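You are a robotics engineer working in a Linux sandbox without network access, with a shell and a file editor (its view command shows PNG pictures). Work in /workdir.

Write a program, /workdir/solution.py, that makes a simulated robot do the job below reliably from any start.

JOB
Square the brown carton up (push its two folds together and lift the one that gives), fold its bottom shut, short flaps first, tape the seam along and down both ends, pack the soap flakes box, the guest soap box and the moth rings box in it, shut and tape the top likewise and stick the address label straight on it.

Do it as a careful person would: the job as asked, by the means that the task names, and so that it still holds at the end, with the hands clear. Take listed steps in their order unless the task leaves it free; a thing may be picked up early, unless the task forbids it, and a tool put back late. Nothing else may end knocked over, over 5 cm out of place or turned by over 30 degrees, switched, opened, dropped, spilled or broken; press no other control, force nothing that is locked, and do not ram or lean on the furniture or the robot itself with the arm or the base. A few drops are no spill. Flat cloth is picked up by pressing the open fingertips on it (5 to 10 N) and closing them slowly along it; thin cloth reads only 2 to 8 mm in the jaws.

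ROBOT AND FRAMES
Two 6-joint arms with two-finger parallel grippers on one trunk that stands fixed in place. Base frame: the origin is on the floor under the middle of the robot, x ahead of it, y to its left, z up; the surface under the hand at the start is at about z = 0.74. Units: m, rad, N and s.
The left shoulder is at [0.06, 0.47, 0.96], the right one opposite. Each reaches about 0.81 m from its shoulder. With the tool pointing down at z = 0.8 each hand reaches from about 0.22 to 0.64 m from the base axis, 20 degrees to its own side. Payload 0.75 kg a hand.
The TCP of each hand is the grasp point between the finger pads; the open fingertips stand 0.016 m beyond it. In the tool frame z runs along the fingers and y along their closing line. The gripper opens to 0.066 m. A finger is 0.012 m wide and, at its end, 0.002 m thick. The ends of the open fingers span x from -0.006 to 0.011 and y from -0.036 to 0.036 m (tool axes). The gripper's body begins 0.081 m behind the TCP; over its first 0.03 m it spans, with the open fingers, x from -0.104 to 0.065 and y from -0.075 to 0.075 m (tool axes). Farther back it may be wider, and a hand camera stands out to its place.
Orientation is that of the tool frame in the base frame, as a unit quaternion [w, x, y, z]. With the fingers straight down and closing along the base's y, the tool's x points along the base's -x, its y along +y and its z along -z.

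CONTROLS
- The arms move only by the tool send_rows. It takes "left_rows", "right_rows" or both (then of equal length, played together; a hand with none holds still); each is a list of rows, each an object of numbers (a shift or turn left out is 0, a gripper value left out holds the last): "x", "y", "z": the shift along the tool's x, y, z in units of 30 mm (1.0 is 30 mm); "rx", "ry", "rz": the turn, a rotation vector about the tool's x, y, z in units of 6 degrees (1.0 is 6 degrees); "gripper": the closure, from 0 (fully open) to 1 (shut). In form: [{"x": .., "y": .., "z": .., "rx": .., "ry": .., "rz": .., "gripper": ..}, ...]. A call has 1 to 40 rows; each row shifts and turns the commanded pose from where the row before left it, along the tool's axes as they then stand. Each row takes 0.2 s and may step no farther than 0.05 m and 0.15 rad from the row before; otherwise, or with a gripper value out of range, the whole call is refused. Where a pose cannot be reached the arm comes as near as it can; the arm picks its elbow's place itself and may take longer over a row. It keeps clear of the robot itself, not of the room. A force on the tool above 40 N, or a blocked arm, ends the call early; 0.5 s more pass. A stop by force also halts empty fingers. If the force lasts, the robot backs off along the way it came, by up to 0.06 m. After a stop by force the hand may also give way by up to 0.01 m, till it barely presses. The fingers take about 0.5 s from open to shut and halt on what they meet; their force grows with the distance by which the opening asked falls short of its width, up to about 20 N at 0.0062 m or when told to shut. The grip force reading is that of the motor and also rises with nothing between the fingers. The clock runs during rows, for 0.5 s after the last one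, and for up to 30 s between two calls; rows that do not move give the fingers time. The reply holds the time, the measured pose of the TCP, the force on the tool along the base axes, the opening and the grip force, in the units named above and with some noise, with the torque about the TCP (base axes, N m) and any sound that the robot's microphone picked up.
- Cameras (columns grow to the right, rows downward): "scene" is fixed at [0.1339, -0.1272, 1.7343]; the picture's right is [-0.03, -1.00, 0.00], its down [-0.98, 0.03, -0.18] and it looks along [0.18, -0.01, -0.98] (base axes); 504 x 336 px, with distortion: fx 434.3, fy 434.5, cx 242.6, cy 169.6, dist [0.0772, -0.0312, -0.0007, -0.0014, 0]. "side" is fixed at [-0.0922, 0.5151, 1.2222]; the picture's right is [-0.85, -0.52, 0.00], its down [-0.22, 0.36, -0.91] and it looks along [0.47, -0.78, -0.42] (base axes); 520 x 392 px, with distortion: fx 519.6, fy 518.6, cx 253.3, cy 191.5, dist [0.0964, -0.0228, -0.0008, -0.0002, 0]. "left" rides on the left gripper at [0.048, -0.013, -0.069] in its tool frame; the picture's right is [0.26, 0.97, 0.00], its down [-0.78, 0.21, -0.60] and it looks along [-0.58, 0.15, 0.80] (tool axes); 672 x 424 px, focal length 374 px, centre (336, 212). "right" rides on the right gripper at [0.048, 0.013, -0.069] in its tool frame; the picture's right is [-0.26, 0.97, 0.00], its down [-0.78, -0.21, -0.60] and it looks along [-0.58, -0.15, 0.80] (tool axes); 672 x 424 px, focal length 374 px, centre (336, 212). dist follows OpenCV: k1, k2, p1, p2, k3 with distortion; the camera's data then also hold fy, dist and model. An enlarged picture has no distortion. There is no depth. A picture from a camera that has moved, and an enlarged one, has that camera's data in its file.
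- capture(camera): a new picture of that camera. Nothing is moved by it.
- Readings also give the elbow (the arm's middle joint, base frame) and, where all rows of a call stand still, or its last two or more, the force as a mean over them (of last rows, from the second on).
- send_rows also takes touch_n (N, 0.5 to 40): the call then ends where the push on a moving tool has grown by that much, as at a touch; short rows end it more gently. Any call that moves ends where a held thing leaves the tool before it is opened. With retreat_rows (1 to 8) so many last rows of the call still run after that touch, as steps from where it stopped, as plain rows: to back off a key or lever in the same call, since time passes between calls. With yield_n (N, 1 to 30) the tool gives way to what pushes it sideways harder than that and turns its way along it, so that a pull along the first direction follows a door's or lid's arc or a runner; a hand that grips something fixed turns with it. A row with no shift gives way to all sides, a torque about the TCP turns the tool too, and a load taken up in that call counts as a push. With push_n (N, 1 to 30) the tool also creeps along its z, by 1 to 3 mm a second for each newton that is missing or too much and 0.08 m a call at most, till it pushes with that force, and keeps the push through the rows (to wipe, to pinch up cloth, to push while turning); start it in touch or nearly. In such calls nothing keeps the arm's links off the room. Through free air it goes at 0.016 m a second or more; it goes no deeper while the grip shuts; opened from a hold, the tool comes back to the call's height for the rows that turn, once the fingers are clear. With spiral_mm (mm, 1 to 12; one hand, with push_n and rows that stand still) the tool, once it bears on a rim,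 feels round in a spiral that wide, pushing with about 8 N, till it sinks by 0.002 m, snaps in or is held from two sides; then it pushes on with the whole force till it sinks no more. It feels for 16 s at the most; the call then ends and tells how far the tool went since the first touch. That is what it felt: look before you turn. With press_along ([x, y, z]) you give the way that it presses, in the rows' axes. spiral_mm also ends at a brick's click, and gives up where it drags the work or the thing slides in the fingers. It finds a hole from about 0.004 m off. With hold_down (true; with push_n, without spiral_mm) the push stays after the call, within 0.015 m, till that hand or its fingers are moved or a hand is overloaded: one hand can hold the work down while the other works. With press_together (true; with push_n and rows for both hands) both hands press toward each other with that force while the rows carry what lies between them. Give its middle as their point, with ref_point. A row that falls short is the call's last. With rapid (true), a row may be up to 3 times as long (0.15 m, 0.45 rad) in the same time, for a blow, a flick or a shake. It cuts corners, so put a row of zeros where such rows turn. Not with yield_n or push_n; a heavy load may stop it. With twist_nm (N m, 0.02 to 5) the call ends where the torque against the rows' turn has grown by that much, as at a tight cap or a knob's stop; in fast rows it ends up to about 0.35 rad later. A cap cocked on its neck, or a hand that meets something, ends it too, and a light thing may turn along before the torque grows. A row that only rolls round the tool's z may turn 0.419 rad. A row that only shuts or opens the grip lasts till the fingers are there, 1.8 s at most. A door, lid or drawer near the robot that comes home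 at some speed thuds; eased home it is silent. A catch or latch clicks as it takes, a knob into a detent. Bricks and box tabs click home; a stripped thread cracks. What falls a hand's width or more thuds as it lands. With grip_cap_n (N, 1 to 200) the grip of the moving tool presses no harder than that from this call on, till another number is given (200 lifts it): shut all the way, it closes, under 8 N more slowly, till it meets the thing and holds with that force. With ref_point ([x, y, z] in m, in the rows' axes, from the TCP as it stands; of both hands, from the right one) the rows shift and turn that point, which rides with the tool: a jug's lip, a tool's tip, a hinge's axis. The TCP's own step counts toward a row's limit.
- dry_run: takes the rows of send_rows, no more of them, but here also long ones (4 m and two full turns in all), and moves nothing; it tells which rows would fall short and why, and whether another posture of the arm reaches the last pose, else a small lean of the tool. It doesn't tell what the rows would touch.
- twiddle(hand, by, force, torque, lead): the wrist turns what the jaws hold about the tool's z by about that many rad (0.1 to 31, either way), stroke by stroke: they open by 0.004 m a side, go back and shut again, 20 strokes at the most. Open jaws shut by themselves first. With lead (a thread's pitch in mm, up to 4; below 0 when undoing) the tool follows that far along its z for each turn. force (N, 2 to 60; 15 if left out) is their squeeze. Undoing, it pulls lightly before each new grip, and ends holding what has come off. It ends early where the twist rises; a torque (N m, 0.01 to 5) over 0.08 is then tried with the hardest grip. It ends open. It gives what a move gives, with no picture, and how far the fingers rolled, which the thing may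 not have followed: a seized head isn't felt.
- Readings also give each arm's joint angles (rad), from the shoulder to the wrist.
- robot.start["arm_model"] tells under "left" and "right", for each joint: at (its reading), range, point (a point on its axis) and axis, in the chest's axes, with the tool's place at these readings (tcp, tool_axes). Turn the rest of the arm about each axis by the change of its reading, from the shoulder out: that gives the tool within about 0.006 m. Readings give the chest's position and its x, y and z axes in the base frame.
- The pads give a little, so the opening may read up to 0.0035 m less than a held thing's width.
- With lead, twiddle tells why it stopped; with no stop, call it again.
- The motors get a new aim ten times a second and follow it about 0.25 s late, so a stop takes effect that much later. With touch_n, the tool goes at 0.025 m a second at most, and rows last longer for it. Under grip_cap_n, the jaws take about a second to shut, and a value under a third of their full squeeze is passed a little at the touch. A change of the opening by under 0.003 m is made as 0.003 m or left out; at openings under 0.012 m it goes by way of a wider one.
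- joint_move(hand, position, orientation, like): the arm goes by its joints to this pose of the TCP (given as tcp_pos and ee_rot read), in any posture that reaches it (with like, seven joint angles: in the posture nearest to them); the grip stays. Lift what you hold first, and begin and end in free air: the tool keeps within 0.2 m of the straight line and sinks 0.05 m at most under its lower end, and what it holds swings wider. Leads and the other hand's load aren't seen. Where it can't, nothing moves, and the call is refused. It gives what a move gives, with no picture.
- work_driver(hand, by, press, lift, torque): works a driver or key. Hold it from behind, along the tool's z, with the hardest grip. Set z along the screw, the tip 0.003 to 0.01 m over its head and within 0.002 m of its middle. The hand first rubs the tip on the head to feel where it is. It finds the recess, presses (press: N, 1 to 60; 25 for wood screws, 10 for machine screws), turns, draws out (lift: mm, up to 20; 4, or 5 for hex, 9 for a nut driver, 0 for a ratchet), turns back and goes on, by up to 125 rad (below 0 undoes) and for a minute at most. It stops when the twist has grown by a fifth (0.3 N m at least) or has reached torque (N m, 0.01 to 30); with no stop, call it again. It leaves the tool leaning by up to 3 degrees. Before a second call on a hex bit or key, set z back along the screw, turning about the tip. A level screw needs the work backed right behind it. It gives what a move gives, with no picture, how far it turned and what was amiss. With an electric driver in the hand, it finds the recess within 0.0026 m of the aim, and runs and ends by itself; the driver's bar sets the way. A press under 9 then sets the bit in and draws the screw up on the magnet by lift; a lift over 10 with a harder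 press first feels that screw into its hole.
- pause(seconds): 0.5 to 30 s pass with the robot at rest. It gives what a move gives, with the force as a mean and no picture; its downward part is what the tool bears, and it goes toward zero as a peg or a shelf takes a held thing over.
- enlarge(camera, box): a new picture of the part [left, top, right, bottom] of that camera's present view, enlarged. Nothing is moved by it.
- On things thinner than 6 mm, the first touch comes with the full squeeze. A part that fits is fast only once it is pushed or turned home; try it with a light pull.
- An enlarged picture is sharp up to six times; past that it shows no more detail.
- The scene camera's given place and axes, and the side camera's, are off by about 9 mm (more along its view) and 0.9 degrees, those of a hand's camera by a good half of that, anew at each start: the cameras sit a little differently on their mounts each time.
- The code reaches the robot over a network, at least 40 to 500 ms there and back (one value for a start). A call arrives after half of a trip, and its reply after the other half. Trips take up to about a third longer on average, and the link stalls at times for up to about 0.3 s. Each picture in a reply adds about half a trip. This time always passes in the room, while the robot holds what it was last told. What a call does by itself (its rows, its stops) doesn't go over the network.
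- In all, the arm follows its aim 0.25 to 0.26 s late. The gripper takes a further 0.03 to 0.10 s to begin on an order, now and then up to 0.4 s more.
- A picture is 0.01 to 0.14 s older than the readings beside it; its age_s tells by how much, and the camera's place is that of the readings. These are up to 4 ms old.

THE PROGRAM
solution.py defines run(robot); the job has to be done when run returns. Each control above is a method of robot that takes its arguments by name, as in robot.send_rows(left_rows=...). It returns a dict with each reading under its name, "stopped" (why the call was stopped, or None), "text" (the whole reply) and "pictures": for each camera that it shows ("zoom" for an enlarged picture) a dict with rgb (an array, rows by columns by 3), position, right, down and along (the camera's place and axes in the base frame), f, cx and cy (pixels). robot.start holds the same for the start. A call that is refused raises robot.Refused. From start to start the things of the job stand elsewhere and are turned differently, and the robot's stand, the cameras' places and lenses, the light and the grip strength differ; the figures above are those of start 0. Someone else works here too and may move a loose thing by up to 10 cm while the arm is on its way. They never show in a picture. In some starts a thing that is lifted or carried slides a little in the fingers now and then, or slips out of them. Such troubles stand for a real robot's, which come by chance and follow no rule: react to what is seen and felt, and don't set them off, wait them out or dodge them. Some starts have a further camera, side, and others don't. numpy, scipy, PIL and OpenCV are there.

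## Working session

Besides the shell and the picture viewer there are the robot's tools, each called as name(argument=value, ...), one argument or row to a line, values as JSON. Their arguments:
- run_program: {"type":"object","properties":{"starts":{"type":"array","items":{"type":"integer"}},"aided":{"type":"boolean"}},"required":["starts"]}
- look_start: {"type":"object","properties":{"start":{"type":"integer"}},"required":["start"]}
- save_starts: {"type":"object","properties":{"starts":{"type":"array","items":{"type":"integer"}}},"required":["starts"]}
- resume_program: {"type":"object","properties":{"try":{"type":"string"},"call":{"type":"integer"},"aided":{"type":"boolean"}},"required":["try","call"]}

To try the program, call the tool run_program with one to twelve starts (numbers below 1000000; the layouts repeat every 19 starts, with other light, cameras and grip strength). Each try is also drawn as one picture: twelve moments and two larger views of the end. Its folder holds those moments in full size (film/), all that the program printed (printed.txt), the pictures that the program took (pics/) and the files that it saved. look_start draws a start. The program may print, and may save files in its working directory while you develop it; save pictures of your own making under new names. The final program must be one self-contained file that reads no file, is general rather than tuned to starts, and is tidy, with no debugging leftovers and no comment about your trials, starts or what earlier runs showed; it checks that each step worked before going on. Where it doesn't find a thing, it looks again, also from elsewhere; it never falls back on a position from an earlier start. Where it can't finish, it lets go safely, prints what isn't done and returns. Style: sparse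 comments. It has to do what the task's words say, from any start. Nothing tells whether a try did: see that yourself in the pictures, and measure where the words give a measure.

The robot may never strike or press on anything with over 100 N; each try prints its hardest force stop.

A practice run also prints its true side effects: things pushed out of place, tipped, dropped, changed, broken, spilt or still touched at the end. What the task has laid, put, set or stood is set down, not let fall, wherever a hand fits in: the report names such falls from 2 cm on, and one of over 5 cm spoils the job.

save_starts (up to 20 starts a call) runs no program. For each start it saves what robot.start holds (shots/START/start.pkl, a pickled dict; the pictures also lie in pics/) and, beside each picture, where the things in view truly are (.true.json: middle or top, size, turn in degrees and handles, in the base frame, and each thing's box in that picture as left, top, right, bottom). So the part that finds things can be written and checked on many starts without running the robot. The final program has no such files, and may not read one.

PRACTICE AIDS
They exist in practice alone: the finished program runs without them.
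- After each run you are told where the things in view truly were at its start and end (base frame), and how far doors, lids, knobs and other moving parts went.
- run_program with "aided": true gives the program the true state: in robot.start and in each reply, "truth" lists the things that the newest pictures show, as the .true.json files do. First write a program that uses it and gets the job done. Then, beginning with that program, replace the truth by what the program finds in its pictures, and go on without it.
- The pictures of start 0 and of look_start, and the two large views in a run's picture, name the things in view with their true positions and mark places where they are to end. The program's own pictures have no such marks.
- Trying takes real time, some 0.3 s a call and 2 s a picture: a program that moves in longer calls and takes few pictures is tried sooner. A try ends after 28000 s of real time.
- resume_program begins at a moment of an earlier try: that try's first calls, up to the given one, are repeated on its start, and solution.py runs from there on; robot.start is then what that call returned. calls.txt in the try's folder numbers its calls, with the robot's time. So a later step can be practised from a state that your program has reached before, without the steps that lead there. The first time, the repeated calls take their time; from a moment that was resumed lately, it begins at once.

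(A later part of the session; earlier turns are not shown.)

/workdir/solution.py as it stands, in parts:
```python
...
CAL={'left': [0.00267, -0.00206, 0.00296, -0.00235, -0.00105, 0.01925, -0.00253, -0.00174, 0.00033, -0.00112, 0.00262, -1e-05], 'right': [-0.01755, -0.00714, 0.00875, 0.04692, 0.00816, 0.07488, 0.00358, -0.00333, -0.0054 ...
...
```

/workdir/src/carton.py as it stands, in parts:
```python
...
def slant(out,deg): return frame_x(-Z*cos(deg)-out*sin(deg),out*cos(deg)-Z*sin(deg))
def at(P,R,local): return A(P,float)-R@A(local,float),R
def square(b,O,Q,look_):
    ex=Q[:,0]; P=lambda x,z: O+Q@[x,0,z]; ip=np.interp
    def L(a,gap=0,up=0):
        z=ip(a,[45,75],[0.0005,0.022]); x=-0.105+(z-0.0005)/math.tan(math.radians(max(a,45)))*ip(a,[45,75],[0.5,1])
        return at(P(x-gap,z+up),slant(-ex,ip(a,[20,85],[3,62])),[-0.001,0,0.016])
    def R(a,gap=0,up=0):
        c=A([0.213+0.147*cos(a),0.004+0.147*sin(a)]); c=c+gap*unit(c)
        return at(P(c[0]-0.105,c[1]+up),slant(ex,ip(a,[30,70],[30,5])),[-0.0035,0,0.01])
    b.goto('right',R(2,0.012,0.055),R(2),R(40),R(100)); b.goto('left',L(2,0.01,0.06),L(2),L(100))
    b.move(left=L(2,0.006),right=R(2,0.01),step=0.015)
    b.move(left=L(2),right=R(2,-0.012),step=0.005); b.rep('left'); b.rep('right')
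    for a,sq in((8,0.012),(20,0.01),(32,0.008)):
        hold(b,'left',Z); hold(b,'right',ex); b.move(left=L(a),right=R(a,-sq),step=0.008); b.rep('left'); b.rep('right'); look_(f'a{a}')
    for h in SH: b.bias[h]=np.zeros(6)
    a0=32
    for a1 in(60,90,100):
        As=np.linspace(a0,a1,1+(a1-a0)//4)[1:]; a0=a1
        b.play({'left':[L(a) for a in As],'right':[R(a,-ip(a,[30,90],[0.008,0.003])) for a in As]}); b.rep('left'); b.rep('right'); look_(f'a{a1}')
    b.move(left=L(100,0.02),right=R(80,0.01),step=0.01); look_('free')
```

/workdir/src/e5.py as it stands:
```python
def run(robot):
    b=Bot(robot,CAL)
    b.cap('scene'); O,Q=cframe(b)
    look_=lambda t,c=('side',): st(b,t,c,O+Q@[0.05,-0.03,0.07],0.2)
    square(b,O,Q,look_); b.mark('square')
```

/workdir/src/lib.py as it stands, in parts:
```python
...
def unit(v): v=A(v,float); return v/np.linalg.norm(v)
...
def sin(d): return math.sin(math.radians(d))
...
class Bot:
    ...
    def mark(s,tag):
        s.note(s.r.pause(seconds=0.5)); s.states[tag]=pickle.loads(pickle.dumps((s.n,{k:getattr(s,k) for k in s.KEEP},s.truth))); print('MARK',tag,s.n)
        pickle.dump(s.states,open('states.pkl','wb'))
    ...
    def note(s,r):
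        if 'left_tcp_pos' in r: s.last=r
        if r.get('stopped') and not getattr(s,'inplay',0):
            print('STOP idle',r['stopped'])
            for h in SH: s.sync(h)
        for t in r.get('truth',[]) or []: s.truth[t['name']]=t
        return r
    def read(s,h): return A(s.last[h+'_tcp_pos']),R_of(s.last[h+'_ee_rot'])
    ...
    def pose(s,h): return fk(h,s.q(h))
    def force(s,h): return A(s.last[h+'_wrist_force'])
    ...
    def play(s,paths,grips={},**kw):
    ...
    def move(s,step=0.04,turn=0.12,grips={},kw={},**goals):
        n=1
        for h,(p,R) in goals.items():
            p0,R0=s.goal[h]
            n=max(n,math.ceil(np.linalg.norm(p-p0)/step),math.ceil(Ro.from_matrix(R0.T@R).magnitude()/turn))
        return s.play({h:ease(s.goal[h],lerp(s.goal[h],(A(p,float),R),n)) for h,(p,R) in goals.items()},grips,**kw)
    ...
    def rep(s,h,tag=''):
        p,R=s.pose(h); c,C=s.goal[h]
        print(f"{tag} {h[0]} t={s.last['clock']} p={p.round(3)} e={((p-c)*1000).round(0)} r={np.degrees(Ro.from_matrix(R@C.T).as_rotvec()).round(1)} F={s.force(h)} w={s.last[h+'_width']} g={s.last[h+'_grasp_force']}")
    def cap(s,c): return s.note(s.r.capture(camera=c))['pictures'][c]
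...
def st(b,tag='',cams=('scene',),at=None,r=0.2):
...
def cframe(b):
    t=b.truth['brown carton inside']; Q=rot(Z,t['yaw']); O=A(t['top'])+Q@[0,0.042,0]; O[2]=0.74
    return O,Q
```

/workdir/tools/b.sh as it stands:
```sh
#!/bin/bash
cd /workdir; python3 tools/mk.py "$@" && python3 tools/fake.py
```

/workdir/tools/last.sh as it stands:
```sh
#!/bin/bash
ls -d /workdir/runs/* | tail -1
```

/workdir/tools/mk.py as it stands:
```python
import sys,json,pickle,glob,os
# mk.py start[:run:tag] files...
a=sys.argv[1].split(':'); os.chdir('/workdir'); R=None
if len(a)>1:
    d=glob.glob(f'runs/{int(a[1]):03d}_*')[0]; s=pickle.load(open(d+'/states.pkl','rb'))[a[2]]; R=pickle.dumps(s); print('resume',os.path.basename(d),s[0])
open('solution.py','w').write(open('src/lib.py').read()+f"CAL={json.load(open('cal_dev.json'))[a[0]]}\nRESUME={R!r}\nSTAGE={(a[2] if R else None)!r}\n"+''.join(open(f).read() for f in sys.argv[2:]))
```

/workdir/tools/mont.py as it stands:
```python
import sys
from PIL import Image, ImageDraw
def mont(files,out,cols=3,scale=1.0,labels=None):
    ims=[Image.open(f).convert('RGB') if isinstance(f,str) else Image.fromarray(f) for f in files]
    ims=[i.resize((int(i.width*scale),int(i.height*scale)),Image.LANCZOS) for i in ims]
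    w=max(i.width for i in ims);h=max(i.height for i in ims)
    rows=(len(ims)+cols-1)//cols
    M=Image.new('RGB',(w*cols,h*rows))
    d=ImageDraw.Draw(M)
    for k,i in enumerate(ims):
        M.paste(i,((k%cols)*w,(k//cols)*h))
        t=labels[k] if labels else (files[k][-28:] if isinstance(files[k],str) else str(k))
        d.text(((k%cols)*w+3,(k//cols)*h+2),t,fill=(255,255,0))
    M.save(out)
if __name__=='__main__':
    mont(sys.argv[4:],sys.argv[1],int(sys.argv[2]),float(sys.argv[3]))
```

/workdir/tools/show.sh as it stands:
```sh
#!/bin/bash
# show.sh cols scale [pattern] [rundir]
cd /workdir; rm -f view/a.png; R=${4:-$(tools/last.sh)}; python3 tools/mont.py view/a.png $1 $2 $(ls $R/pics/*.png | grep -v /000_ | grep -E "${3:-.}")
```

resume_program(
  try="029_start6",
  call=42,
  aided=true,
)

```text
start 6: the program ran to its end; ended at 103 s after 28 calls; force stops 1, the hardest at 49 N; side effects: none; picture: runs/037_start6/film.png
truly, at the start (base frame, m): brown carton middle [0.375, -0.055, 0.742], turned -94.0 degrees; soap flakes box middle [0.381, 0.119, 0.77], turned -148.0 degrees; brown carton inside top [0.333, -0.052, 0.818], turned -94.0 degrees; guest soap box middle [0.365, 0.24, 0.76], turned 172.0 degrees; moth rings box middle [0.243, 0.165, 0.771], turned -102.0 degrees; address label middle [0.513, 0.165, 0.815], turned -86.0 degrees; brown carton left wall middle [0.377, -0.025, 0.748], turned to 2.0 degrees (shut 90.0, open 0.0); brown carton left bottom flap middle [0.295, -0.02, 0.748], turned to 0.0 degrees (shut 90.0, open 0.0); brown carton front bottom flap middle [0.289, -0.05, 0.742], turned to 0.0 degrees (shut 90.0, open 0.0); brown carton back wall middle [0.366, -0.205, 0.751], turned to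 178.0 degrees (shut 90.0, open 0.0); brown carton left top flap middle [0.46, -0.031, 0.748], turned to 0.0 degrees (shut 90.0, open 0.0); brown carton back bottom flap middle [0.279, -0.199, 0.751], turned to 0.0 degrees (shut 90.0, open 0.0); brown carton front top flap middle [0.462, -0.061, 0.742], turned to 0.0 degrees (shut 90.0, open 0.0); brown carton right wall middle [0.364, -0.235, 0.744], turned to 2.0 degrees (shut 90.0, open 0.0); brown carton back top flap middle [0.452, -0.211, 0.751], turned to 0.0 degrees (shut 90.0, open 0.0); brown carton right bottom flap middle [0.281, -0.229, 0.744], turned to -0.0 degrees (shut 90.0, open 0.0)
truly, at the end (base frame, m): soap flakes box middle [0.301, 0.411, 0.77], turned -89.0 degrees; brown carton inside top [0.315, -0.007, 0.818], turned -92.0 degrees; guest soap box middle [0.404, 0.472, 0.76], turned 90.0 degrees; moth rings box middle [0.302, 0.521, 0.771], turned -90.0 degrees; address label middle [0.513, 0.165, 0.815], turned -86.0 degrees; brown carton left wall middle [0.358, 0.022, 0.748], turned to 2.0 degrees (shut 90.0, open 0.0); brown carton left top flap middle [0.441, 0.019, 0.748], turned to 0.0 degrees (shut 90.0, open 0.0); brown carton left bottom flap middle [0.276, 0.025, 0.748], turned to 0.0 degrees (shut 90.0, open 0.0); brown carton back wall middle [0.352, -0.158, 0.751], turned to 178.0 degrees (shut 90.0, open 0.0); brown carton right wall middle [0.35, -0.188, 0.744], turned to 2.0 degrees (shut 90.0, open 0.0); brown carton front top flap middle [0.443, -0.011, 0.742], turned to 0.0 degrees (shut 90.0, open 0.0); brown carton front bottom flap middle [0.271, -0.005, 0.742], turned to 0.0 degrees (shut 90.0, open 0.0); label feeder middle [0.538, 0.167, 0.777], turned -86.0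 degrees; brown carton back top flap middle [0.438, -0.161, 0.751], turned to 0.0 degrees (shut 90.0, open 0.0); brown carton back bottom flap middle [0.265, -0.155, 0.751], turned to 0.0 degrees (shut 90.0, open 0.0); brown carton right top flap middle [0.433, -0.191, 0.744], turned to -0.0 degrees (shut 90.0, open 0.0)
truly, parts that move: brown carton left wall turns from 90 (shut) to 0 (open) degrees: 2 at the start, 2 to 2 on the way, 2 at the end; brown carton left bottom flap turns from 90 (shut) to 0 (open) degrees: 0 at the start, 0 to 0 on the way, 0 at the end; brown carton front bottom flap turns from 90 (shut) to 0 (open) degrees: 0 at the start, 0 to 0 on the way, 0 at the end; brown carton back wall turns from 90 (shut) to 0 (open) degrees: 178 at the start, 178 to 178 on the way, 178 at the end; brown carton left top flap turns from 90 (shut) to 0 (open) degrees: 0 at the start, 0 to 0 on the way, 0 at the end; brown carton back bottom flap turns from 90 (shut) to 0 (open) degrees: 0 at the start, 0 to 0 on the way, 0 at the end; brown carton front top flap turns from 90 (shut) to 0 (open) degrees: 0 at the start, 0 to 0 on the way, 0 at the end; brown carton right wall turns from 90 (shut) to 0 (open) degrees: 2 at the start, 2 to 2 on the way, 2 at the end
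STOP stopped in row 5 (right hand): the force on the tool passed its limit at 49 N (the reading
 l t=78.8 p=[0.359 0.105 0.758] e=[0. 0. 0.] r=[0. 0. 0.] F=[ 1.6 -2.6  0.8] w=0.066 g=0.1
 r t=78.8 p=[ 0.349 -0.276  0.759] e=[0. 0. 0.] r=[0. 0. 0.] F=[-2.2  0.5  1.6] w=0.0658 g=0.0
 l t=80.6 p=[0.363 0.101 0.763] e=[ 4. -2.  6.] r=[-0.8 -0.5 -0.3] F=[-2.3  4.4  0.7] w=0.066 g=0.0
 r t=80.6 p=[ 0.351 -0.251  0.777] e=[3. 2. 7.] r=[ 0.4 -1.2  0.3] F=[-1.1 -1.4 -4.8] w=0.066 g=0.0
a8 | C None None None | in [0.315, -0.007, 0.82] -92.0 | BB=0.0 BT=0.0 FB=0.0 FT=0.0 LB=0.0 LT=0.0 RB=-0.0 RT=-0.0 RW=2.0
 l t=84.0 p=[0.362 0.1   0.763] e=[ 2. -3.  7.] r=[-0.4 -0.4 -0.3] F=[ 0.5 -0.6 -0.9] w=0.066 g=0.0
 r t=84.0 p=[ 0.347 -0.246  0.8  ] e=[0. 2. 0.] r=[-0.1 -0.4  0.2] F=[-1.4 -0.2 -4.4] w=0.066 g=0.2
a20 | C None None None | in [0.315, -0.006, 0.818] -92.0 | BB=0.0 BT=0.0 FB=0.0 FT=0.0 LB=0.0 LT=0.0 RB=-0.0 RT=-0.0 RW=2.0
 l t=87.1 p=[0.359 0.107 0.764] e=[-0.  1.  9.] r=[-0.3  0.4  0.1] F=[ 6.1 -7.2 -3.9] w=0.066 g=0.1
 r t=87.1 p=[ 0.347 -0.235  0.826] e=[-1.  2. -1.] r=[-0.1  0.2 -0.2] F=[-1.2 -0.4 -5.1] w=0.066 g=0.1
a32 | C None None None | in [0.315, -0.007, 0.818] -92.0 | BB=0.0 BT=0.0 FB=0.0 FT=0.0 LB=0.0 LT=0.0 RB=-0.0 RT=-0.0 RW=2.0
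 l t=90.4 p=[0.366 0.103 0.775] e=[ 6. -5. 12.] r=[-1.1 -1.3 -0.3] F=[ 1.4 -1.8  1.7] w=0.066 g=0.1
 r t=90.4 p=[ 0.35  -0.185  0.883] e=[0. 0. 5.] r=[ 0.5 -1.1  0.1] F=[-5.8 -4.9  0.1] w=0.066 g=0.2
a60 | C None None None | in [0.315, -0.007, 0.818] -92.0 | BB=0.0 BT=0.0 FB=0.0 FT=0.0 LB=0.0 LT=0.0 RB=-0.0 RT=-0.0 RW=2.0
 l t=93.8 p=[0.367 0.112 0.783] e=[ 7. -4. 14.] r=[-1.2 -1.5 -0.3] F=[ 2.3 -2.   2. ] w=0.066 g=0.1
 r t=93.8 p=[ 0.351 -0.113  0.905] e=[-1.  0.  6.] r=[ 0.2 -0.9  0.4] F=[-6.2 -7.3 -0.7] w=0.066 g=0.1
a90 | C None None None | in [0.315, -0.007, 0.818] -92.0 | BB=0.0 BT=0.0 FB=0.0 FT=0.0 LB=0.0 LT=0.0 RT=-0.0 RW=2.0
 l t=96.1 p=[0.365 0.115 0.781] e=[ 5. -4. 12.] r=[-0.9 -1.6 -0.3] F=[ 2.9 -3.3 -1.7] w=0.066 g=0.1
 r t=96.1 p=[ 0.353 -0.088  0.903] e=[-0.  0.  7.] r=[ 0.2 -0.8  0.4] F=[-5.1 -8.1 -1.2] w=0.066 g=0.1
a100 | C None None None | in [0.315, -0.007, 0.818] -92.0 | BB=0.0 BT=0.0 FB=0.0 FT=0.0 LB=0.0 LT=0.0 RT=-0.0 RW=2.0
free | C None None None | in [0.315, -0.007, 0.818] -92.0 | BB=0.0 BT=0.0 FB=0.0 FT=0.0 LB=0.0 LT=0.0 RT=-0.0 RW=2.0
MARK square 70
```

```bash
cd /workdir && python3 - <<'EOF'
s=open('src/carton.py').read()
s=s.replace("[-0.0035,0,0.01])","[-0.001-0.42*d,0,0.016-d])").replace("c=c+gap*unit(c)","c=c+gap*unit(c); d=ip(a,[20,70],[0.0025,0.007])")
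s=s.replace("    b.move(left=L(2,0.006),right=R(2,0.01),step=0.015)\n","    b.move(left=L(2,0.006,0.012),right=R(2,0.01,0.012),step=0.02); b.move(left=L(2,0.006),right=R(2,0.01),step=0.004); b.rep('left'); b.rep('right')\n")
open('src/carton.py','w').write(s)
EOF
tools/b.sh 6:29:slid src/carton.py src/e5.py
```

```text
resume 029_start6 42
fake ok
left table 4 @239: b.play({'left':[L(a) for a in As],'right':[R(a,-ip(a,[30,90],[0.008,0.003])) for a in As]}); b.rep('
```

resume_program(
  try="029_start6",
  call=42,
  aided=true,
)

```text
start 6: the program ran to its end; ended at 104 s after 29 calls; force stops 0; side effects: parcel back is still touched; picture: runs/038_start6/film.png
truly, at the start (base frame, m): brown carton middle [0.375, -0.055, 0.742], turned -94.0 degrees; soap flakes box middle [0.381, 0.119, 0.77], turned -148.0 degrees; brown carton inside top [0.333, -0.052, 0.818], turned -94.0 degrees; guest soap box middle [0.365, 0.24, 0.76], turned 172.0 degrees; moth rings box middle [0.243, 0.165, 0.771], turned -102.0 degrees; address label middle [0.513, 0.165, 0.815], turned -86.0 degrees; brown carton left wall middle [0.377, -0.025, 0.748], turned to 2.0 degrees (shut 90.0, open 0.0); brown carton left bottom flap middle [0.295, -0.02, 0.748], turned to 0.0 degrees (shut 90.0, open 0.0); brown carton front bottom flap middle [0.289, -0.05, 0.742], turned to 0.0 degrees (shut 90.0, open 0.0); brown carton back wall middle [0.366, -0.205, 0.751], turned to 178.0 degrees (shut 90.0, open 0.0); brown carton left top flap middle [0.46, -0.031, 0.748], turned to 0.0 degrees (shut 90.0, open 0.0); brown carton back bottom flap middle [0.279, -0.199, 0.751], turned to 0.0 degrees (shut 90.0, open 0.0); brown carton front top flap middle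 [0.462, -0.061, 0.742], turned to 0.0 degrees (shut 90.0, open 0.0); brown carton right wall middle [0.364, -0.235, 0.744], turned to 2.0 degrees (shut 90.0, open 0.0); brown carton back top flap middle [0.452, -0.211, 0.751], turned to 0.0 degrees (shut 90.0, open 0.0); brown carton right bottom flap middle [0.281, -0.229, 0.744], turned to -0.0 degrees (shut 90.0, open 0.0)
truly, at the end (base frame, m): brown carton middle [0.36, 0.011, 0.742], turned -93.0 degrees; soap flakes box middle [0.301, 0.411, 0.77], turned -89.0 degrees; brown carton inside top [0.318, 0.012, 0.818], turned -93.0 degrees; guest soap box middle [0.404, 0.472, 0.76], turned 90.0 degrees; moth rings box middle [0.302, 0.521, 0.771], turned -90.0 degrees; address label middle [0.513, 0.165, 0.815], turned -86.0 degrees; brown carton left wall middle [0.364, 0.091, 0.814], turned to 69.1 degrees (shut 90.0, open 0.0); brown carton right wall middle [0.354, -0.123, 0.813], turned to 69.1 degrees (shut 90.0, open 0.0); brown carton left bottom flap middle [0.281, 0.094, 0.814], turned to 0.0 degrees (shut 90.0, open 0.0); brown carton left top flap middle [0.446, 0.087, 0.814], turned to 0.0 degrees (shut 90.0, open 0.0); brown carton back wall middle [0.358, -0.043, 0.886], turned to 110.9 degrees (shut 90.0, open 0.0); brown carton right top flap middle [0.436, -0.126, 0.813], turned to -0.0 degrees (shut 90.0, open 0.0); brown carton right bottom flap middle [0.272, -0.119, 0.813], turned to -0.0 degrees (shut 90.0, open 0.0); brown carton back top flap middle [0.444, -0.047, 0.886], turned to 0.0 degrees (shut 90.0, open 0.0); brown carton back bottom flap middle [0.271, -0.039, 0.886], turned to 0.0 degrees (shut 90.0, open 0.0); brown carton front bottom flap middle [0.274, 0.014, 0.742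], turned to 0.6 degrees (shut 90.0, open 0.0)
truly, parts that move: brown carton left wall turns from 90 (shut) to 0 (open) degrees: 2 at the start, 2 to 104.8 on the way, 69.1 at the end; brown carton left bottom flap turns from 90 (shut) to 0 (open) degrees: 0 at the start, 0 to 0 on the way, 0 at the end; brown carton front bottom flap turns from 90 (shut) to 0 (open) degrees: 0 at the start, 0 to 0.6 on the way, 0.6 at the end; brown carton back wall turns from 90 (shut) to 0 (open) degrees: 178 at the start, 75.2 to 178 on the way, 110.9 at the end; brown carton left top flap turns from 90 (shut) to 0 (open) degrees: 0 at the start, 0 to 0 on the way, 0 at the end; brown carton back bottom flap turns from 90 (shut) to 0 (open) degrees: 0 at the start, 0 to 0 on the way, 0 at the end; brown carton front top flap turns from 90 (shut) to 0 (open) degrees: 0 at the start, 0 to 0.3 on the way, 0.3 at the end; brown carton right wall turns from 90 (shut) to 0 (open) degrees: 2 at the start, 2 to 104.8 on the way, 69.1 at the end
.  4.] r=[-0.6 -0.5 -0.1] F=[-0.8  1.4  1.5] w=0.066 g=0.0
 r t=78.9 p=[ 0.348 -0.276  0.762] e=[2. 1. 2.] r=[-0.1 -0.5  0.3] F=[-5.6 -1.7  4.3] w=0.066 g=0.1
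 l t=80.9 p=[0.362 0.109 0.758] e=[2. 6. 1.] r=[ 0.9  0.1 -0.3] F=[-5.9 15.8  5.3] w=0.066 g=0.1
 r t=80.9 p=[ 0.351 -0.263  0.759] e=[ 4. -8. -0.] r=[-0.8 -0.5 -0.1] F=[ -5.9 -14.8   3.8] w=0.066 g=0.1
 l t=82.3 p=[0.363 0.11  0.758] e=[3. 6. 1.] r=[ 1.   0.1 -0.4] F=[-8.1 21.8 10.5] w=0.066 g=0.1
 r t=82.3 p=[ 0.351 -0.262  0.773] e=[ 4. -8. -2.] r=[-0.2 -0.6  0. ] F=[  4.9 -13.   -7.5] w=0.066 g=0.0
a8 | C None None None | in [0.316, 0.005, 0.822] -92.0 | BB=0.0 BT=0.0 FB=0.0 FT=0.0 LB=0.0 LT=0.0 RB=-0.0 RT=-0.0 RW=2.0
 l t=85.7 p=[0.363 0.109 0.758] e=[4. 6. 1.] r=[0.9 0.1 0.2] F=[-6.4 24.7 12. ] w=0.066 g=0.1
 r t=85.7 p=[ 0.348 -0.259  0.803] e=[  1. -11.  -1.] r=[-0.1 -0.3  0.4] F=[  1.4 -17.7  -4. ] w=0.066 g=0.1
a20 | C None None None | in [0.318, 0.007, 0.826] -92.0 | BB=0.0 BT=0.0 FB=0.0 FT=0.0 LB=0.0 LT=0.0 RB=-0.0 RT=-0.0 RW=7.9
 l t=88.8 p=[0.364 0.11  0.758] e=[4. 3. 2.] r=[ 0.1 -0.7 -0.1] F=[ 4.3 16.7 10.8] w=0.066 g=0.0
 r t=88.8 p=[ 0.345 -0.244  0.833] e=[-3. -8.  3.] r=[0.4 0.2 0.4] F=[ -3.4 -13.9   0.5] w=0.066 g=0.0
a32 | C [0.36, -0.002, 0.743] -92.0 0 | in [0.318, -0.002, 0.819] -92.0 | BB=0.0 FB=0.0 FT=0.1 LB=0.0 LT=0.0 RB=-0.0 RT=-0.0 RW=31.1
 l t=92.2 p=[0.366 0.116 0.76 ] e=[ 6.  8. -3.] r=[ 1.2 -0.8 -0.1] F=[1.6 7.5 2.1] w=0.066 g=0.1
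 r t=92.2 p=[ 0.353 -0.192  0.884] e=[ 4. -6.  6.] r=[-0.3 -0.4  0.1] F=[ -7.7 -15.9  12.3] w=0.066 g=0.1
a60 | C [0.361, -0.001, 0.745] -92.0 2 | in [0.318, -0.001, 0.822] -92.0 | BB=0.0 BT=0.0 FT=0.3 LB=0.0 LT=0.0 RB=-0.0 RT=-0.0 RW=58.6
 l t=95.6 p=[0.363 0.118 0.772] e=[3. 2. 3.] r=[-0.  -0.6 -0.1] F=[0.1 0.4 1.6] w=0.066 g=0.0
 r t=95.6 p=[ 0.355 -0.115  0.91 ] e=[ 3. -1. 12.] r=[ 0.8 -1.1 -0.1] F=[-3.1 -7.7 10.3] w=0.0658 g=0.1
a90 | C [0.36, -0.001, 0.754] -92.0 6 | in [0.318, -0.008, 0.83] -92.0 | BB=0.0 BT=0.0 FB=0.1 LB=0.0 LT=0.0 RB=-0.0 RT=-0.0 RW=94.4
 l t=98.1 p=[0.361 0.12  0.77 ] e=[ 0. -0.  1.] r=[ 0.1 -0.6 -0.4] F=[ 3.  -2.3 -2.4] w=0.066 g=0.0
 r t=98.1 p=[ 0.355 -0.086  0.909] e=[ 2.  2. 13.] r=[ 1.1 -1.  -0. ] F=[-1.  -3.6 11.3] w=0.0658 g=0.1
a100 | C [0.359, -0.001, 0.753] -91.0 6 | in [0.316, -0.007, 0.829] -91.0 | BB=0.0 BT=0.0 FB=0.6 LB=0.0 LT=0.0 RB=-0.0 RT=-0.0 RW=104.8
free | C [0.36, 0.011, 0.742] -93.0 0 | in [0.318, 0.012, 0.818] -93.0 | BB=0.0 BT=0.0 FB=0.6 LB=0.0 LT=0.0 RB=-0.0 RT=-0.0 RW=69.2
MARK square 71
```

```bash
cd /workdir && tools/show.sh 4 0.7 zoom
```

```text
(no output)
```

View /workdir/view/a.png

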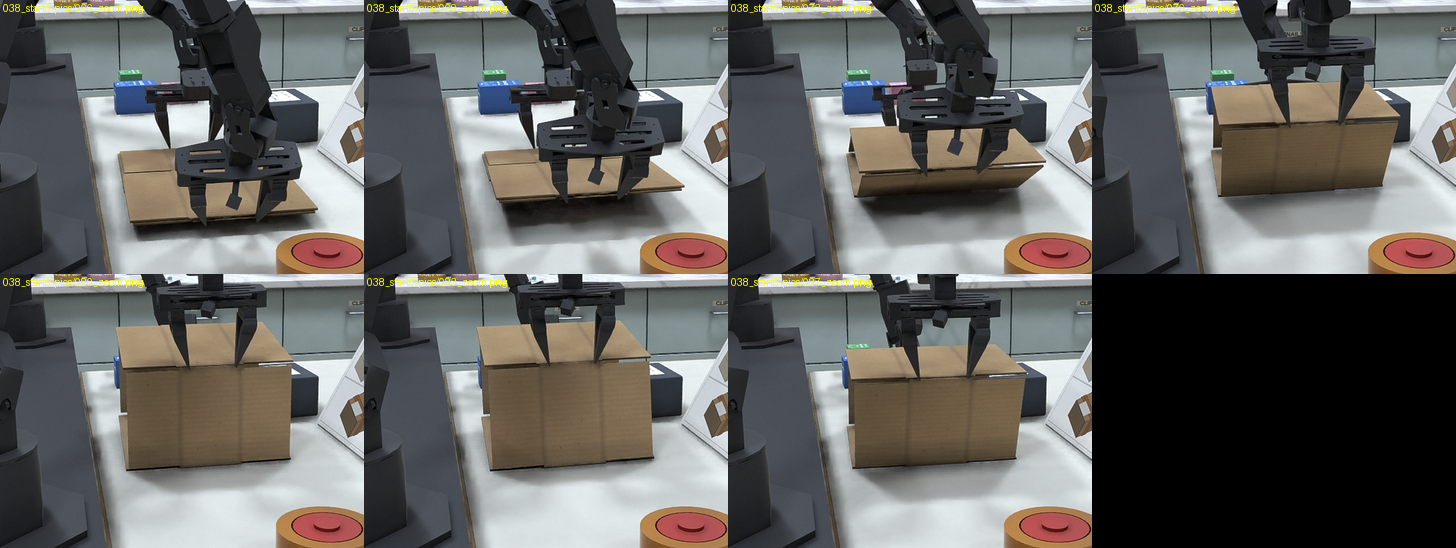

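```bash
cd /workdir && python3 - <<'EOF'
s=open('src/carton.py').read()
s=s.replace("[R(a,-ip(a,[30,90],[0.008,0.003])) for a in As]","[R(a,-ip(a,[30,90],[0.008,0.003]),-ip(a,[30,70],[0,0.009])) for a in As]")
s=s.replace("b.move(left=L(100,0.02),right=R(80,0.01),step=0.01); look_('free')","p,M=b.goal['right']; b.move(right=(p+0.035*ex+0.01*Z,M),step=0.008); b.move(left=L(100,0.02),right=(p+0.06*ex+0.03*Z,M),step=0.02); look_('free')")
s=s.replace("; look_(f'a{a}')","").replace("for a1 in(60,90,100)","for a1 in(80,100)")
open('src/carton.py','w').write(s)
EOF
tools/b.sh 6:29:slid src/carton.py src/e5.py
```

```text
resume 029_start6 42
fake ok
left table 5 @239: b.play({'left':[L(a) for a in As],'right':[R(a,-ip(a,[30,90],[0.008,0.003]),-ip(a,[30,70],[0,0.009])
```

resume_program(
  try="029_start6",
  call=42,
  aided=true,
)

```text
start 6: the program ran to its end; ended at 100 s after 21 calls; force stops 0; side effects: none; picture: runs/039_start6/film.png
truly, at the start (base frame, m): brown carton middle [0.375, -0.055, 0.742], turned -94.0 degrees; soap flakes box middle [0.381, 0.119, 0.77], turned -148.0 degrees; brown carton inside top [0.333, -0.052, 0.818], turned -94.0 degrees; guest soap box middle [0.365, 0.24, 0.76], turned 172.0 degrees; moth rings box middle [0.243, 0.165, 0.771], turned -102.0 degrees; address label middle [0.513, 0.165, 0.815], turned -86.0 degrees; brown carton left wall middle [0.377, -0.025, 0.748], turned to 2.0 degrees (shut 90.0, open 0.0); brown carton left bottom flap middle [0.295, -0.02, 0.748], turned to 0.0 degrees (shut 90.0, open 0.0); brown carton front bottom flap middle [0.289, -0.05, 0.742], turned to 0.0 degrees (shut 90.0, open 0.0); brown carton back wall middle [0.366, -0.205, 0.751], turned to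 178.0 degrees (shut 90.0, open 0.0); brown carton left top flap middle [0.46, -0.031, 0.748], turned to 0.0 degrees (shut 90.0, open 0.0); brown carton back bottom flap middle [0.279, -0.199, 0.751], turned to 0.0 degrees (shut 90.0, open 0.0); brown carton front top flap middle [0.462, -0.061, 0.742], turned to 0.0 degrees (shut 90.0, open 0.0); brown carton right wall middle [0.364, -0.235, 0.744], turned to 2.0 degrees (shut 90.0, open 0.0); brown carton back top flap middle [0.452, -0.211, 0.751], turned to 0.0 degrees (shut 90.0, open 0.0); brown carton right bottom flap middle [0.281, -0.229, 0.744], turned to -0.0 degrees (shut 90.0, open 0.0)
truly, at the end (base frame, m): brown carton middle [0.357, 0.012, 0.742], turned -92.0 degrees; soap flakes box middle [0.301, 0.411, 0.77], turned -89.0 degrees; brown carton inside top [0.315, 0.014, 0.818], turned -92.0 degrees; guest soap box middle [0.404, 0.472, 0.76], turned 90.0 degrees; moth rings box middle [0.302, 0.521, 0.771], turned -90.0 degrees; address label middle [0.513, 0.165, 0.815], turned -86.0 degrees; brown carton left wall middle [0.359, 0.067, 0.8], turned to 46.8 degrees (shut 90.0, open 0.0); brown carton back wall middle [0.353, -0.091, 0.855], turned to 133.2 degrees (shut 90.0, open 0.0); brown carton left top flap middle [0.442, 0.064, 0.8], turned to 0.0 degrees (shut 90.0, open 0.0); brown carton left bottom flap middle [0.277, 0.07, 0.8], turned to 0.0 degrees (shut 90.0, open 0.0); brown carton right wall middle [0.351, -0.146, 0.797], turned to 46.8 degrees (shut 90.0, open 0.0); brown carton back top flap middle [0.439, -0.094, 0.855], turned to 0.0 degrees (shut 90.0, open 0.0); brown carton back bottom flap middle [0.267, -0.087, 0.855], turned to 0.0 degrees (shut 90.0, open 0.0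); brown carton right top flap middle [0.433, -0.149, 0.797], turned to 0.0 degrees (shut 90.0, open 0.0); brown carton right bottom flap middle [0.269, -0.142, 0.797], turned to -0.0 degrees (shut 90.0, open 0.0); brown carton front top flap middle [0.443, 0.009, 0.742], turned to 0.6 degrees (shut 90.0, open 0.0)
truly, parts that move: brown carton left wall turns from 90 (shut) to 0 (open) degrees: 2 at the start, 2 to 105.1 on the way, 46.8 at the end; brown carton left bottom flap turns from 90 (shut) to 0 (open) degrees: 0 at the start, 0 to 0 on the way, 0 at the end; brown carton front bottom flap turns from 90 (shut) to 0 (open) degrees: 0 at the start, 0 to 0 on the way, 0 at the end; brown carton back wall turns from 90 (shut) to 0 (open) degrees: 178 at the start, 74.9 to 178 on the way, 133.2 at the end; brown carton left top flap turns from 90 (shut) to 0 (open) degrees: 0 at the start, 0 to 0 on the way, 0 at the end; brown carton back bottom flap turns from 90 (shut) to 0 (open) degrees: 0 at the start, 0 to 0 on the way, 0 at the end; brown carton front top flap turns from 90 (shut) to 0 (open) degrees: 0 at the start, 0 to 0.6 on the way, 0.6 at the end; brown carton right wall turns from 90 (shut) to 0 (open) degrees: 2 at the start, 2 to 105.1 on the way, 46.8 at the end
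 l t=78.8 p=[0.36  0.107 0.76 ] e=[ 0. -3.  4.] r=[-0.4 -0.4 -0.3] F=[-1.5  1.4  3.4] w=0.066 g=0.1
 r t=78.8 p=[ 0.348 -0.276  0.761] e=[2. 1. 1.] r=[-0.  -0.3 -0. ] F=[-4.4 -3.   3.7] w=0.066 g=0.1
 l t=80.9 p=[0.363 0.108 0.759] e=[3. 5. 2.] r=[ 0.8  0.2 -0.2] F=[-6.2 14.2  6.9] w=0.0658 g=0.1
 r t=80.9 p=[ 0.351 -0.263  0.761] e=[ 4. -8.  1.] r=[-0.4 -0.7 -0.3] F=[ -7.3 -18.1  11.1] w=0.066 g=0.0
 l t=82.3 p=[0.363 0.109 0.757] e=[3. 6. 1.] r=[ 0.9  0.1 -0.1] F=[-5.5 19.1  8.4] w=0.066 g=0.1
 r t=82.3 p=[ 0.35  -0.262  0.772] e=[ 2. -9. -2.] r=[-0.8 -0.2  0.2] F=[  3.6 -12.4  -5.7] w=0.066 g=0.1
 l t=84.2 p=[0.363 0.108 0.757] e=[4. 5. 1.] r=[ 0.7 -0.  -0.3] F=[ 1.7 16.1 17.1] w=0.066 g=0.1
 r t=84.2 p=[ 0.348 -0.256  0.805] e=[ 1. -8.  1.] r=[ 0.3 -0.3  0.2] F=[  0.2 -13.5  -2.6] w=0.066 g=0.0
 l t=86.0 p=[0.364 0.11  0.758] e=[4. 4. 3.] r=[-0.  -0.9 -0.4] F=[ 3.8 13.9  9.9] w=0.066 g=0.0
 r t=86.0 p=[ 0.346 -0.245  0.831] e=[-2. -9.  1.] r=[0.2 0.3 0.3] F=[ -2.3 -14.   -0.2] w=0.066 g=0.0
 l t=89.0 p=[0.365 0.119 0.768] e=[ 5.  8. -2.] r=[ 1.  -0.9  0.1] F=[2.5 9.5 2.1] w=0.066 g=0.0
 r t=89.0 p=[ 0.357 -0.138  0.907] e=[ 6.  0. 20.] r=[ 1.3 -1.6  0.2] F=[ -5.  -11.8  18.9] w=0.066 g=0.1
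a80 | C [0.36, 0.0, 0.751] -92.0 5 | in [0.317, -0.005, 0.827] -92.0 | BB=-0.0 BT=0.0 FT=0.6 LB=-0.0 LT=0.0 RB=-0.0 RT=-0.0 RW=83.5
 l t=92.2 p=[0.361 0.121 0.769] e=[ 1.  1. -0.] r=[ 0.3 -0.4  0.1] F=[ 3.9 -2.2 -4.4] w=0.066 g=0.2
 r t=92.2 p=[ 0.358 -0.084  0.909] e=[ 5.  4. 23.] r=[ 2.1 -1.9 -0.3] F=[-1.9 -5.1 16.6] w=0.0655 g=0.1
a100 | C [0.358, 0.001, 0.752] -91.0 6 | in [0.315, -0.006, 0.828] -91.0 | BB=0.0 BT=0.0 FT=0.6 LB=-0.0 LT=0.0 RB=-0.0 RT=-0.0 RW=105.1
free | C [0.357, 0.012, 0.742] -92.0 0 | in [0.315, 0.014, 0.818] -92.0 | BB=0.0 BT=0.0 FT=0.6 LB=0.0 LT=0.0 RB=-0.0 RT=0.0 RW=46.8
MARK square 63
```

```bash
cd /workdir && cat > src/e5.py <<'EOF'
def run(robot):
    b=Bot(robot,CAL)
    b.cap('scene'); O,Q=cframe(b); ex=Q[:,0]
    look_=lambda t,c=('side',): st(b,t,c,O+Q@[0.05,-0.03,0.07],0.2)
    L,R=square(b,O,Q)
    def arc(a0,a1):
        As=np.linspace(a0,a1,1+abs(a1-a0)//4)[1:]
        b.play({'left':[L(a) for a in As],'right':[R(a,-0.003,-0.004) for a in As]}); b.rep('left'); b.rep('right'); look_(f'a{a1}')
    def free(tag):
        p,M=b.goal['right']; b.move(right=(p+0.04*ex+0.02*Z,M),step=0.008); b.move(right=(p+0.06*ex+0.05*Z,M),step=0.02); look_(tag); b.r.pause(seconds=5); look_(tag+' 5s')
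    arc(32,92); b.mark('held'); b.r.pause(seconds=20); look_('held 20'); free('free')
EOF
python3 - <<'EOF'
s=open('src/carton.py').read()
s=s[:s.index("    a0=32")]+"    return L,R\n"
s=s.replace(",look_):","):").replace("; b.rep('left'); b.rep('right')","")
open('src/carton.py','w').write(s)
EOF
tools/b.sh 6:29:slid src/carton.py src/e5.py
```

```text
resume 029_start6 42
fake ok
left table 5 @244: b.play({'left':[L(a) for a in As],'right':[R(a,-0.003,-0.004) for a in As]}); b.rep('left'); b.rep('
left table 5 @246: p,M=b.goal['right']; b.move(right=(p+0.04*ex+0.02*Z,M),step=0.008); b.move(right=(p+0.06*ex+0.05*Z,M
```

resume_program(
  try="029_start6",
  call=42,
  aided=true,
)

```text
start 6: the program ran to its end; ended at 126 s after 24 calls; force stops 0; side effects: parcel left is still touched; picture: runs/040_start6/film.png
truly, at the start (base frame, m): brown carton middle [0.375, -0.055, 0.742], turned -94.0 degrees; soap flakes box middle [0.381, 0.119, 0.77], turned -148.0 degrees; brown carton inside top [0.333, -0.052, 0.818], turned -94.0 degrees; guest soap box middle [0.365, 0.24, 0.76], turned 172.0 degrees; moth rings box middle [0.243, 0.165, 0.771], turned -102.0 degrees; address label middle [0.513, 0.165, 0.815], turned -86.0 degrees; brown carton left wall middle [0.377, -0.025, 0.748], turned to 2.0 degrees (shut 90.0, open 0.0); brown carton left bottom flap middle [0.295, -0.02, 0.748], turned to 0.0 degrees (shut 90.0, open 0.0); brown carton front bottom flap middle [0.289, -0.05, 0.742], turned to 0.0 degrees (shut 90.0, open 0.0); brown carton back wall middle [0.366, -0.205, 0.751], turned to 178.0 degrees (shut 90.0, open 0.0); brown carton left top flap middle [0.46, -0.031, 0.748], turned to 0.0 degrees (shut 90.0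, open 0.0); brown carton back bottom flap middle [0.279, -0.199, 0.751], turned to 0.0 degrees (shut 90.0, open 0.0); brown carton front top flap middle [0.462, -0.061, 0.742], turned to 0.0 degrees (shut 90.0, open 0.0); brown carton right wall middle [0.364, -0.235, 0.744], turned to 2.0 degrees (shut 90.0, open 0.0); brown carton back top flap middle [0.452, -0.211, 0.751], turned to 0.0 degrees (shut 90.0, open 0.0); brown carton right bottom flap middle [0.281, -0.229, 0.744], turned to -0.0 degrees (shut 90.0, open 0.0)
truly, at the end (base frame, m): brown carton middle [0.355, 0.0, 0.751], turned -92.0 degrees; soap flakes box middle [0.301, 0.411, 0.77], turned -89.0 degrees; brown carton inside top [0.312, -0.005, 0.827], turned -92.0 degrees; guest soap box middle [0.404, 0.472, 0.76], turned 90.0 degrees; moth rings box middle [0.302, 0.521, 0.771], turned -90.0 degrees; address label middle [0.513, 0.165, 0.815], turned -86.0 degrees; brown carton left wall middle [0.356, 0.048, 0.811], turned to 44.8 degrees (shut 90.0, open 0.0); brown carton back wall middle [0.351, -0.115, 0.851], turned to 135.2 degrees (shut 90.0, open 0.0); brown carton left top flap middle [0.439, 0.045, 0.811], turned to 0.0 degrees (shut 90.0, open 0.0); brown carton left bottom flap middle [0.274, 0.051, 0.811], turned to 0.0 degrees (shut 90.0, open 0.0); brown carton back top flap middle [0.437, -0.118, 0.851], turned to 0.0 degrees (shut 90.0, open 0.0); brown carton back bottom flap middle [0.264, -0.112, 0.851], turned to 0.0 degrees (shut 90.0, open 0.0); brown carton front top flap middle [0.441, -0.003, 0.751], turned to 0.5 degrees (shut 90.0, open 0.0); brown carton front bottom flap middle [0.268, 0.003, 0.751], turned to 0.3 degrees (shut 90.0, open 0.0); brown carton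 right wall middle [0.349, -0.164, 0.79], turned to 44.8 degrees (shut 90.0, open 0.0); brown carton right top flap middle [0.431, -0.166, 0.79], turned to -0.0 degrees (shut 90.0, open 0.0)
truly, parts that move: brown carton left wall turns from 90 (shut) to 0 (open) degrees: 2 at the start, 2 to 96.4 on the way, 44.8 at the end; brown carton left bottom flap turns from 90 (shut) to 0 (open) degrees: 0 at the start, 0 to 0 on the way, 0 at the end; brown carton front bottom flap turns from 90 (shut) to 0 (open) degrees: 0 at the start, 0 to 0.3 on the way, 0.3 at the end; brown carton back wall turns from 90 (shut) to 0 (open) degrees: 178 at the start, 83.6 to 178 on the way, 135.2 at the end; brown carton left top flap turns from 90 (shut) to 0 (open) degrees: 0 at the start, 0 to 0 on the way, 0 at the end; brown carton back bottom flap turns from 90 (shut) to 0 (open) degrees: 0 at the start, 0 to 0 on the way, 0 at the end; brown carton front top flap turns from 90 (shut) to 0 (open) degrees: 0 at the start, 0 to 0.5 on the way, 0.5 at the end; brown carton right wall turns from 90 (shut) to 0 (open) degrees: 2 at the start, 2 to 96.4 on the way, 44.8 at the end
 l t=89.6 p=[0.363 0.119 0.769] e=[3. 3. 0.] r=[ 0.2 -0.6  0. ] F=[ 3.3  0.4 -0.4] w=0.066 g=0.0
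 r t=89.6 p=[ 0.358 -0.109  0.91 ] e=[ 6. -0. 17.] r=[ 1.4 -1.5  0. ] F=[-1.1 -7.4 13.1] w=0.0655 g=0.1
a92 | C [0.358, 0.0, 0.752] -92.0 6 | in [0.316, -0.006, 0.828] -92.0 | BB=0.0 BT=0.0 FT=0.5 LB=-0.0 LT=0.0 RB=-0.0 RT=-0.0 RW=95.8
MARK held 56
held 20 | C [0.356, 0.0, 0.752] -92.0 5 | in [0.314, -0.006, 0.828] -92.0 | BB=0.0 BT=0.0 FT=0.5 LB=-0.0 LT=-0.0 RB=-0.0 RT=-0.0 RW=96.4
free | C [0.355, 0.0, 0.751] -92.0 5 | in None None | BB=0.0 BT=0.0 FB=0.3 FT=0.5 LB=-0.0 LT=0.0 RB=-0.0 RT=-0.0 RW=44.8
free 5s | C [0.355, 0.0, 0.751] -92.0 5 | in None None | BB=0.0 BT=0.0 FB=0.3 FT=0.5 LB=0.0 LT=0.0 RB=-0.0 RT=-0.0 RW=44.8
```

```bash
cd /workdir && python3 - <<'EOF'
s=open('src/carton.py').read()
a=s.index("        z=ip(a,[45,75]"); e=s.index("    def R(a")
s=s[:a]+"        lean=ip(a,[25,85],[3,52])\n        return at(P(-0.105-gap,0.0005+0.009*sin(lean)+up),slant(-ex,lean),[-0.001,0,0.016])\n"+s[e:]
s=s.replace("d=ip(a,[20,70],[0.0025,0.007])","d=ip(a,[20,70],[0.0025,0.005])")
open('src/carton.py','w').write(s)
EOF
cat > src/e5.py <<'EOF'
def run(robot):
    b=Bot(robot,CAL)
    b.cap('scene'); O,Q=cframe(b); ex=Q[:,0]
    def look_(t):
        T={t['name']:t for t in b.note(b.r.capture(camera='side'))['truth']}
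        print(t,[round(T[n]['now'],1) for n in T if 'wall' in n][:1],(T.get('brown carton') or {}).get('tilt'),b.force('left'),b.force('right'),((b.pose('right')[0]-b.goal['right'][0])*1000).round())
    L,R=square(b,O,Q); look_('32')
    def arc(a0,a1,gap):
        As=np.linspace(a0,a1,1+abs(a1-a0)//4)[1:]
        b.play({'left':[L(a) for a in As],'right':[R(a,gap) for a in As]}); look_(f'a{a1}')
    arc(32,20,0.002); arc(20,12,0.004); arc(12,32,-0.008); arc(32,60,-0.005); arc(60,44,0.002); arc(44,32,0.004);arc(32,24,0.004); arc(24,60,-0.005); arc(60,90,-0.003); b.mark('held')
    for k in range(2):
        arc(90,78,0.003); arc(78,66,0.004); arc(66,54,0.004); arc(54,40,0.004); arc(40,90,-0.003)
EOF
tools/b.sh 6:29:slid src/carton.py src/e5.py
```

```text
resume 029_start6 42
fake ok
left table 8 @246: b.play({'left':[L(a) for a in As],'right':[R(a,gap) for a in As]}); look_(f'a{a1}')
```

resume_program(
  try="029_start6",
  call=42,
  aided=true,
)

```text
start 6: the program ran to its end; ended at 123 s after 49 calls; force stops 0; side effects: none; picture: runs/041_start6/film.png
truly, at the start (base frame, m): brown carton middle [0.375, -0.055, 0.742], turned -94.0 degrees; soap flakes box middle [0.381, 0.119, 0.77], turned -148.0 degrees; brown carton inside top [0.333, -0.052, 0.818], turned -94.0 degrees; guest soap box middle [0.365, 0.24, 0.76], turned 172.0 degrees; moth rings box middle [0.243, 0.165, 0.771], turned -102.0 degrees; address label middle [0.513, 0.165, 0.815], turned -86.0 degrees; brown carton left wall middle [0.377, -0.025, 0.748], turned to 2.0 degrees (shut 90.0, open 0.0); brown carton left bottom flap middle [0.295, -0.02, 0.748], turned to 0.0 degrees (shut 90.0, open 0.0); brown carton front bottom flap middle [0.289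, -0.05, 0.742], turned to 0.0 degrees (shut 90.0, open 0.0); brown carton back wall middle [0.366, -0.205, 0.751], turned to 178.0 degrees (shut 90.0, open 0.0); brown carton left top flap middle [0.46, -0.031, 0.748], turned to 0.0 degrees (shut 90.0, open 0.0); brown carton back bottom flap middle [0.279, -0.199, 0.751], turned to 0.0 degrees (shut 90.0, open 0.0); brown carton front top flap middle [0.462, -0.061, 0.742], turned to 0.0 degrees (shut 90.0, open 0.0); brown carton right wall middle [0.364, -0.235, 0.744], turned to 2.0 degrees (shut 90.0, open 0.0); brown carton back top flap middle [0.452, -0.211, 0.751], turned to 0.0 degrees (shut 90.0, open 0.0); brown carton right bottom flap middle [0.281, -0.229, 0.744], turned to -0.0 degrees (shut 90.0, open 0.0)
truly, at the end (base frame, m): soap flakes box middle [0.301, 0.411, 0.77], turned -89.0 degrees; brown carton inside top [0.315, -0.007, 0.818], turned -92.0 degrees; guest soap box middle [0.404, 0.472, 0.76], turned 90.0 degrees; moth rings box middle [0.302, 0.521, 0.771], turned -90.0 degrees; address label middle [0.513, 0.165, 0.815], turned -86.0 degrees; brown carton left wall middle [0.358, 0.022, 0.756], turned to 7.9 degrees (shut 90.0, open 0.0); brown carton left top flap middle [0.441, 0.02, 0.756], turned to -0.0 degrees (shut 90.0, open 0.0); brown carton left bottom flap middle [0.276, 0.025, 0.756], turned to -0.0 degrees (shut 90.0, open 0.0); brown carton back wall middle [0.352, -0.157, 0.766], turned to 172.1 degrees (shut 90.0, open 0.0); brown carton front top flap middle [0.443, -0.012, 0.742], turned to 0.1 degrees (shut 90.0, open 0.0); brown carton front bottom flap middle [0.271, -0.006, 0.742], turned to 0.0 degrees (shut 90.0, open 0.0); brown carton back top flap middle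 [0.439, -0.16, 0.766], turned to -0.0 degrees (shut 90.0, open 0.0); brown carton right wall middle [0.351, -0.188, 0.752], turned to 7.9 degrees (shut 90.0, open 0.0); brown carton back bottom flap middle [0.266, -0.154, 0.766], turned to -0.0 degrees (shut 90.0, open 0.0); brown carton right top flap middle [0.434, -0.191, 0.752], turned to -0.0 degrees (shut 90.0, open 0.0); brown carton right bottom flap middle [0.269, -0.186, 0.752], turned to -0.0 degrees (shut 90.0, open 0.0)
truly, parts that move: brown carton left wall turns from 90 (shut) to 0 (open) degrees: 2 at the start, 2 to 30.9 on the way, 7.9 at the end; brown carton left bottom flap turns from 90 (shut) to 0 (open) degrees: 0 at the start, 0 to 0 on the way, -0 at the end; brown carton front bottom flap turns from 90 (shut) to 0 (open) degrees: 0 at the start, 0 to 0 on the way, 0 at the end; brown carton back wall turns from 90 (shut) to 0 (open) degrees: 178 at the start, 149.1 to 178 on the way, 172.1 at the end; brown carton left top flap turns from 90 (shut) to 0 (open) degrees: 0 at the start, 0 to 0 on the way, -0 at the end; brown carton back bottom flap turns from 90 (shut) to 0 (open) degrees: 0 at the start, 0 to 0 on the way, -0 at the end; brown carton front top flap turns from 90 (shut) to 0 (open) degrees: 0 at the start, 0 to 0.1 on the way, 0.1 at the end; brown carton right wall turns from 90 (shut) to 0 (open) degrees: 2 at the start, 2 to 30.9 on the way, 7.9 at the end
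32 [30.9] 0 [ 6.6 11.1  5.8] [ -1.5 -13.2   0.1] [-3. -8.  3.]
a20 [19.3] None [-4.7  7.4  0.3] [ 2.1 -0.8  2.6] [ 2. -1.  2.]
a12 [7.9] None [-5.   5.8  1.7] [1.9 1.1 2.5] [2. 0. 3.]
a32 [7.9] None [ 5.6 -7.7 -2.7] [-1.6 -0.7 -5.1] [-1.  0. -0.]
a60 [7.9] None [ 4.  -4.5 -2.3] [-6.8 -4.9 -0.4] [-0. -0. -1.]
a44 [7.9] None [-5.9  6.1  2.5] [ 6.6  3.8 -1.5] [1. 1. 2.]
a32 [7.9] None [-5.   6.4  2.3] [2.2 0.7 2.4] [1. 0. 2.]
a24 [7.9] None [-4.7  7.2  0.9] [1.7 0.3 3. ] [ 2. -0.  2.]
a60 [7.9] None [ 4.3 -3.2 -1.6] [-5.8 -5.1 -0.5] [-0. -1.  0.]
a90 [7.9] None [ 2.7 -1.3  2.8] [-6.1 -7.8 -1.4] [-1. -1.  1.]
MARK held 71
a78 [7.9] None [-1.   1.9 -3.6] [ 5.6  7.3 -0.5] [ 0. -0. -1.]
a66 [7.9] None [-0.6  1.  -3.8] [ 6.6  7.4 -0.6] [-0. -0.  0.]
a54 [7.9] None [-1.   1.1 -3.5] [ 6.8  6.1 -0.7] [1. 1. 1.]
a40 [7.9] None [-5.6  5.8  1.9] [1.  1.7 3.8] [ 0. -1.  2.]
a90 [7.9] None [ 0.8 -1.5  2.4] [-6.5 -6.4 -0.9] [-2. -1.  1.]
a78 [7.9] None [-1.6  3.2 -2.9] [ 7.   7.8 -1.4] [ 1. -0. -0.]
a66 [7.9] None [-0.6  2.1 -3.3] [ 6.5  6.3 -1. ] [0. 1. 1.]
a54 [7.9] None [-2.   1.1 -4.9] [ 6.5  5.4 -1.1] [2. 1. 0.]
a40 [7.9] None [-5.1  5.3  2.1] [1.4 0.6 4.5] [ 3. -0.  1.]
a90 [7.9] None [ 2.3 -2.3  1.9] [-5.8 -7.9 -1.2] [-0. -2.  0.]
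```

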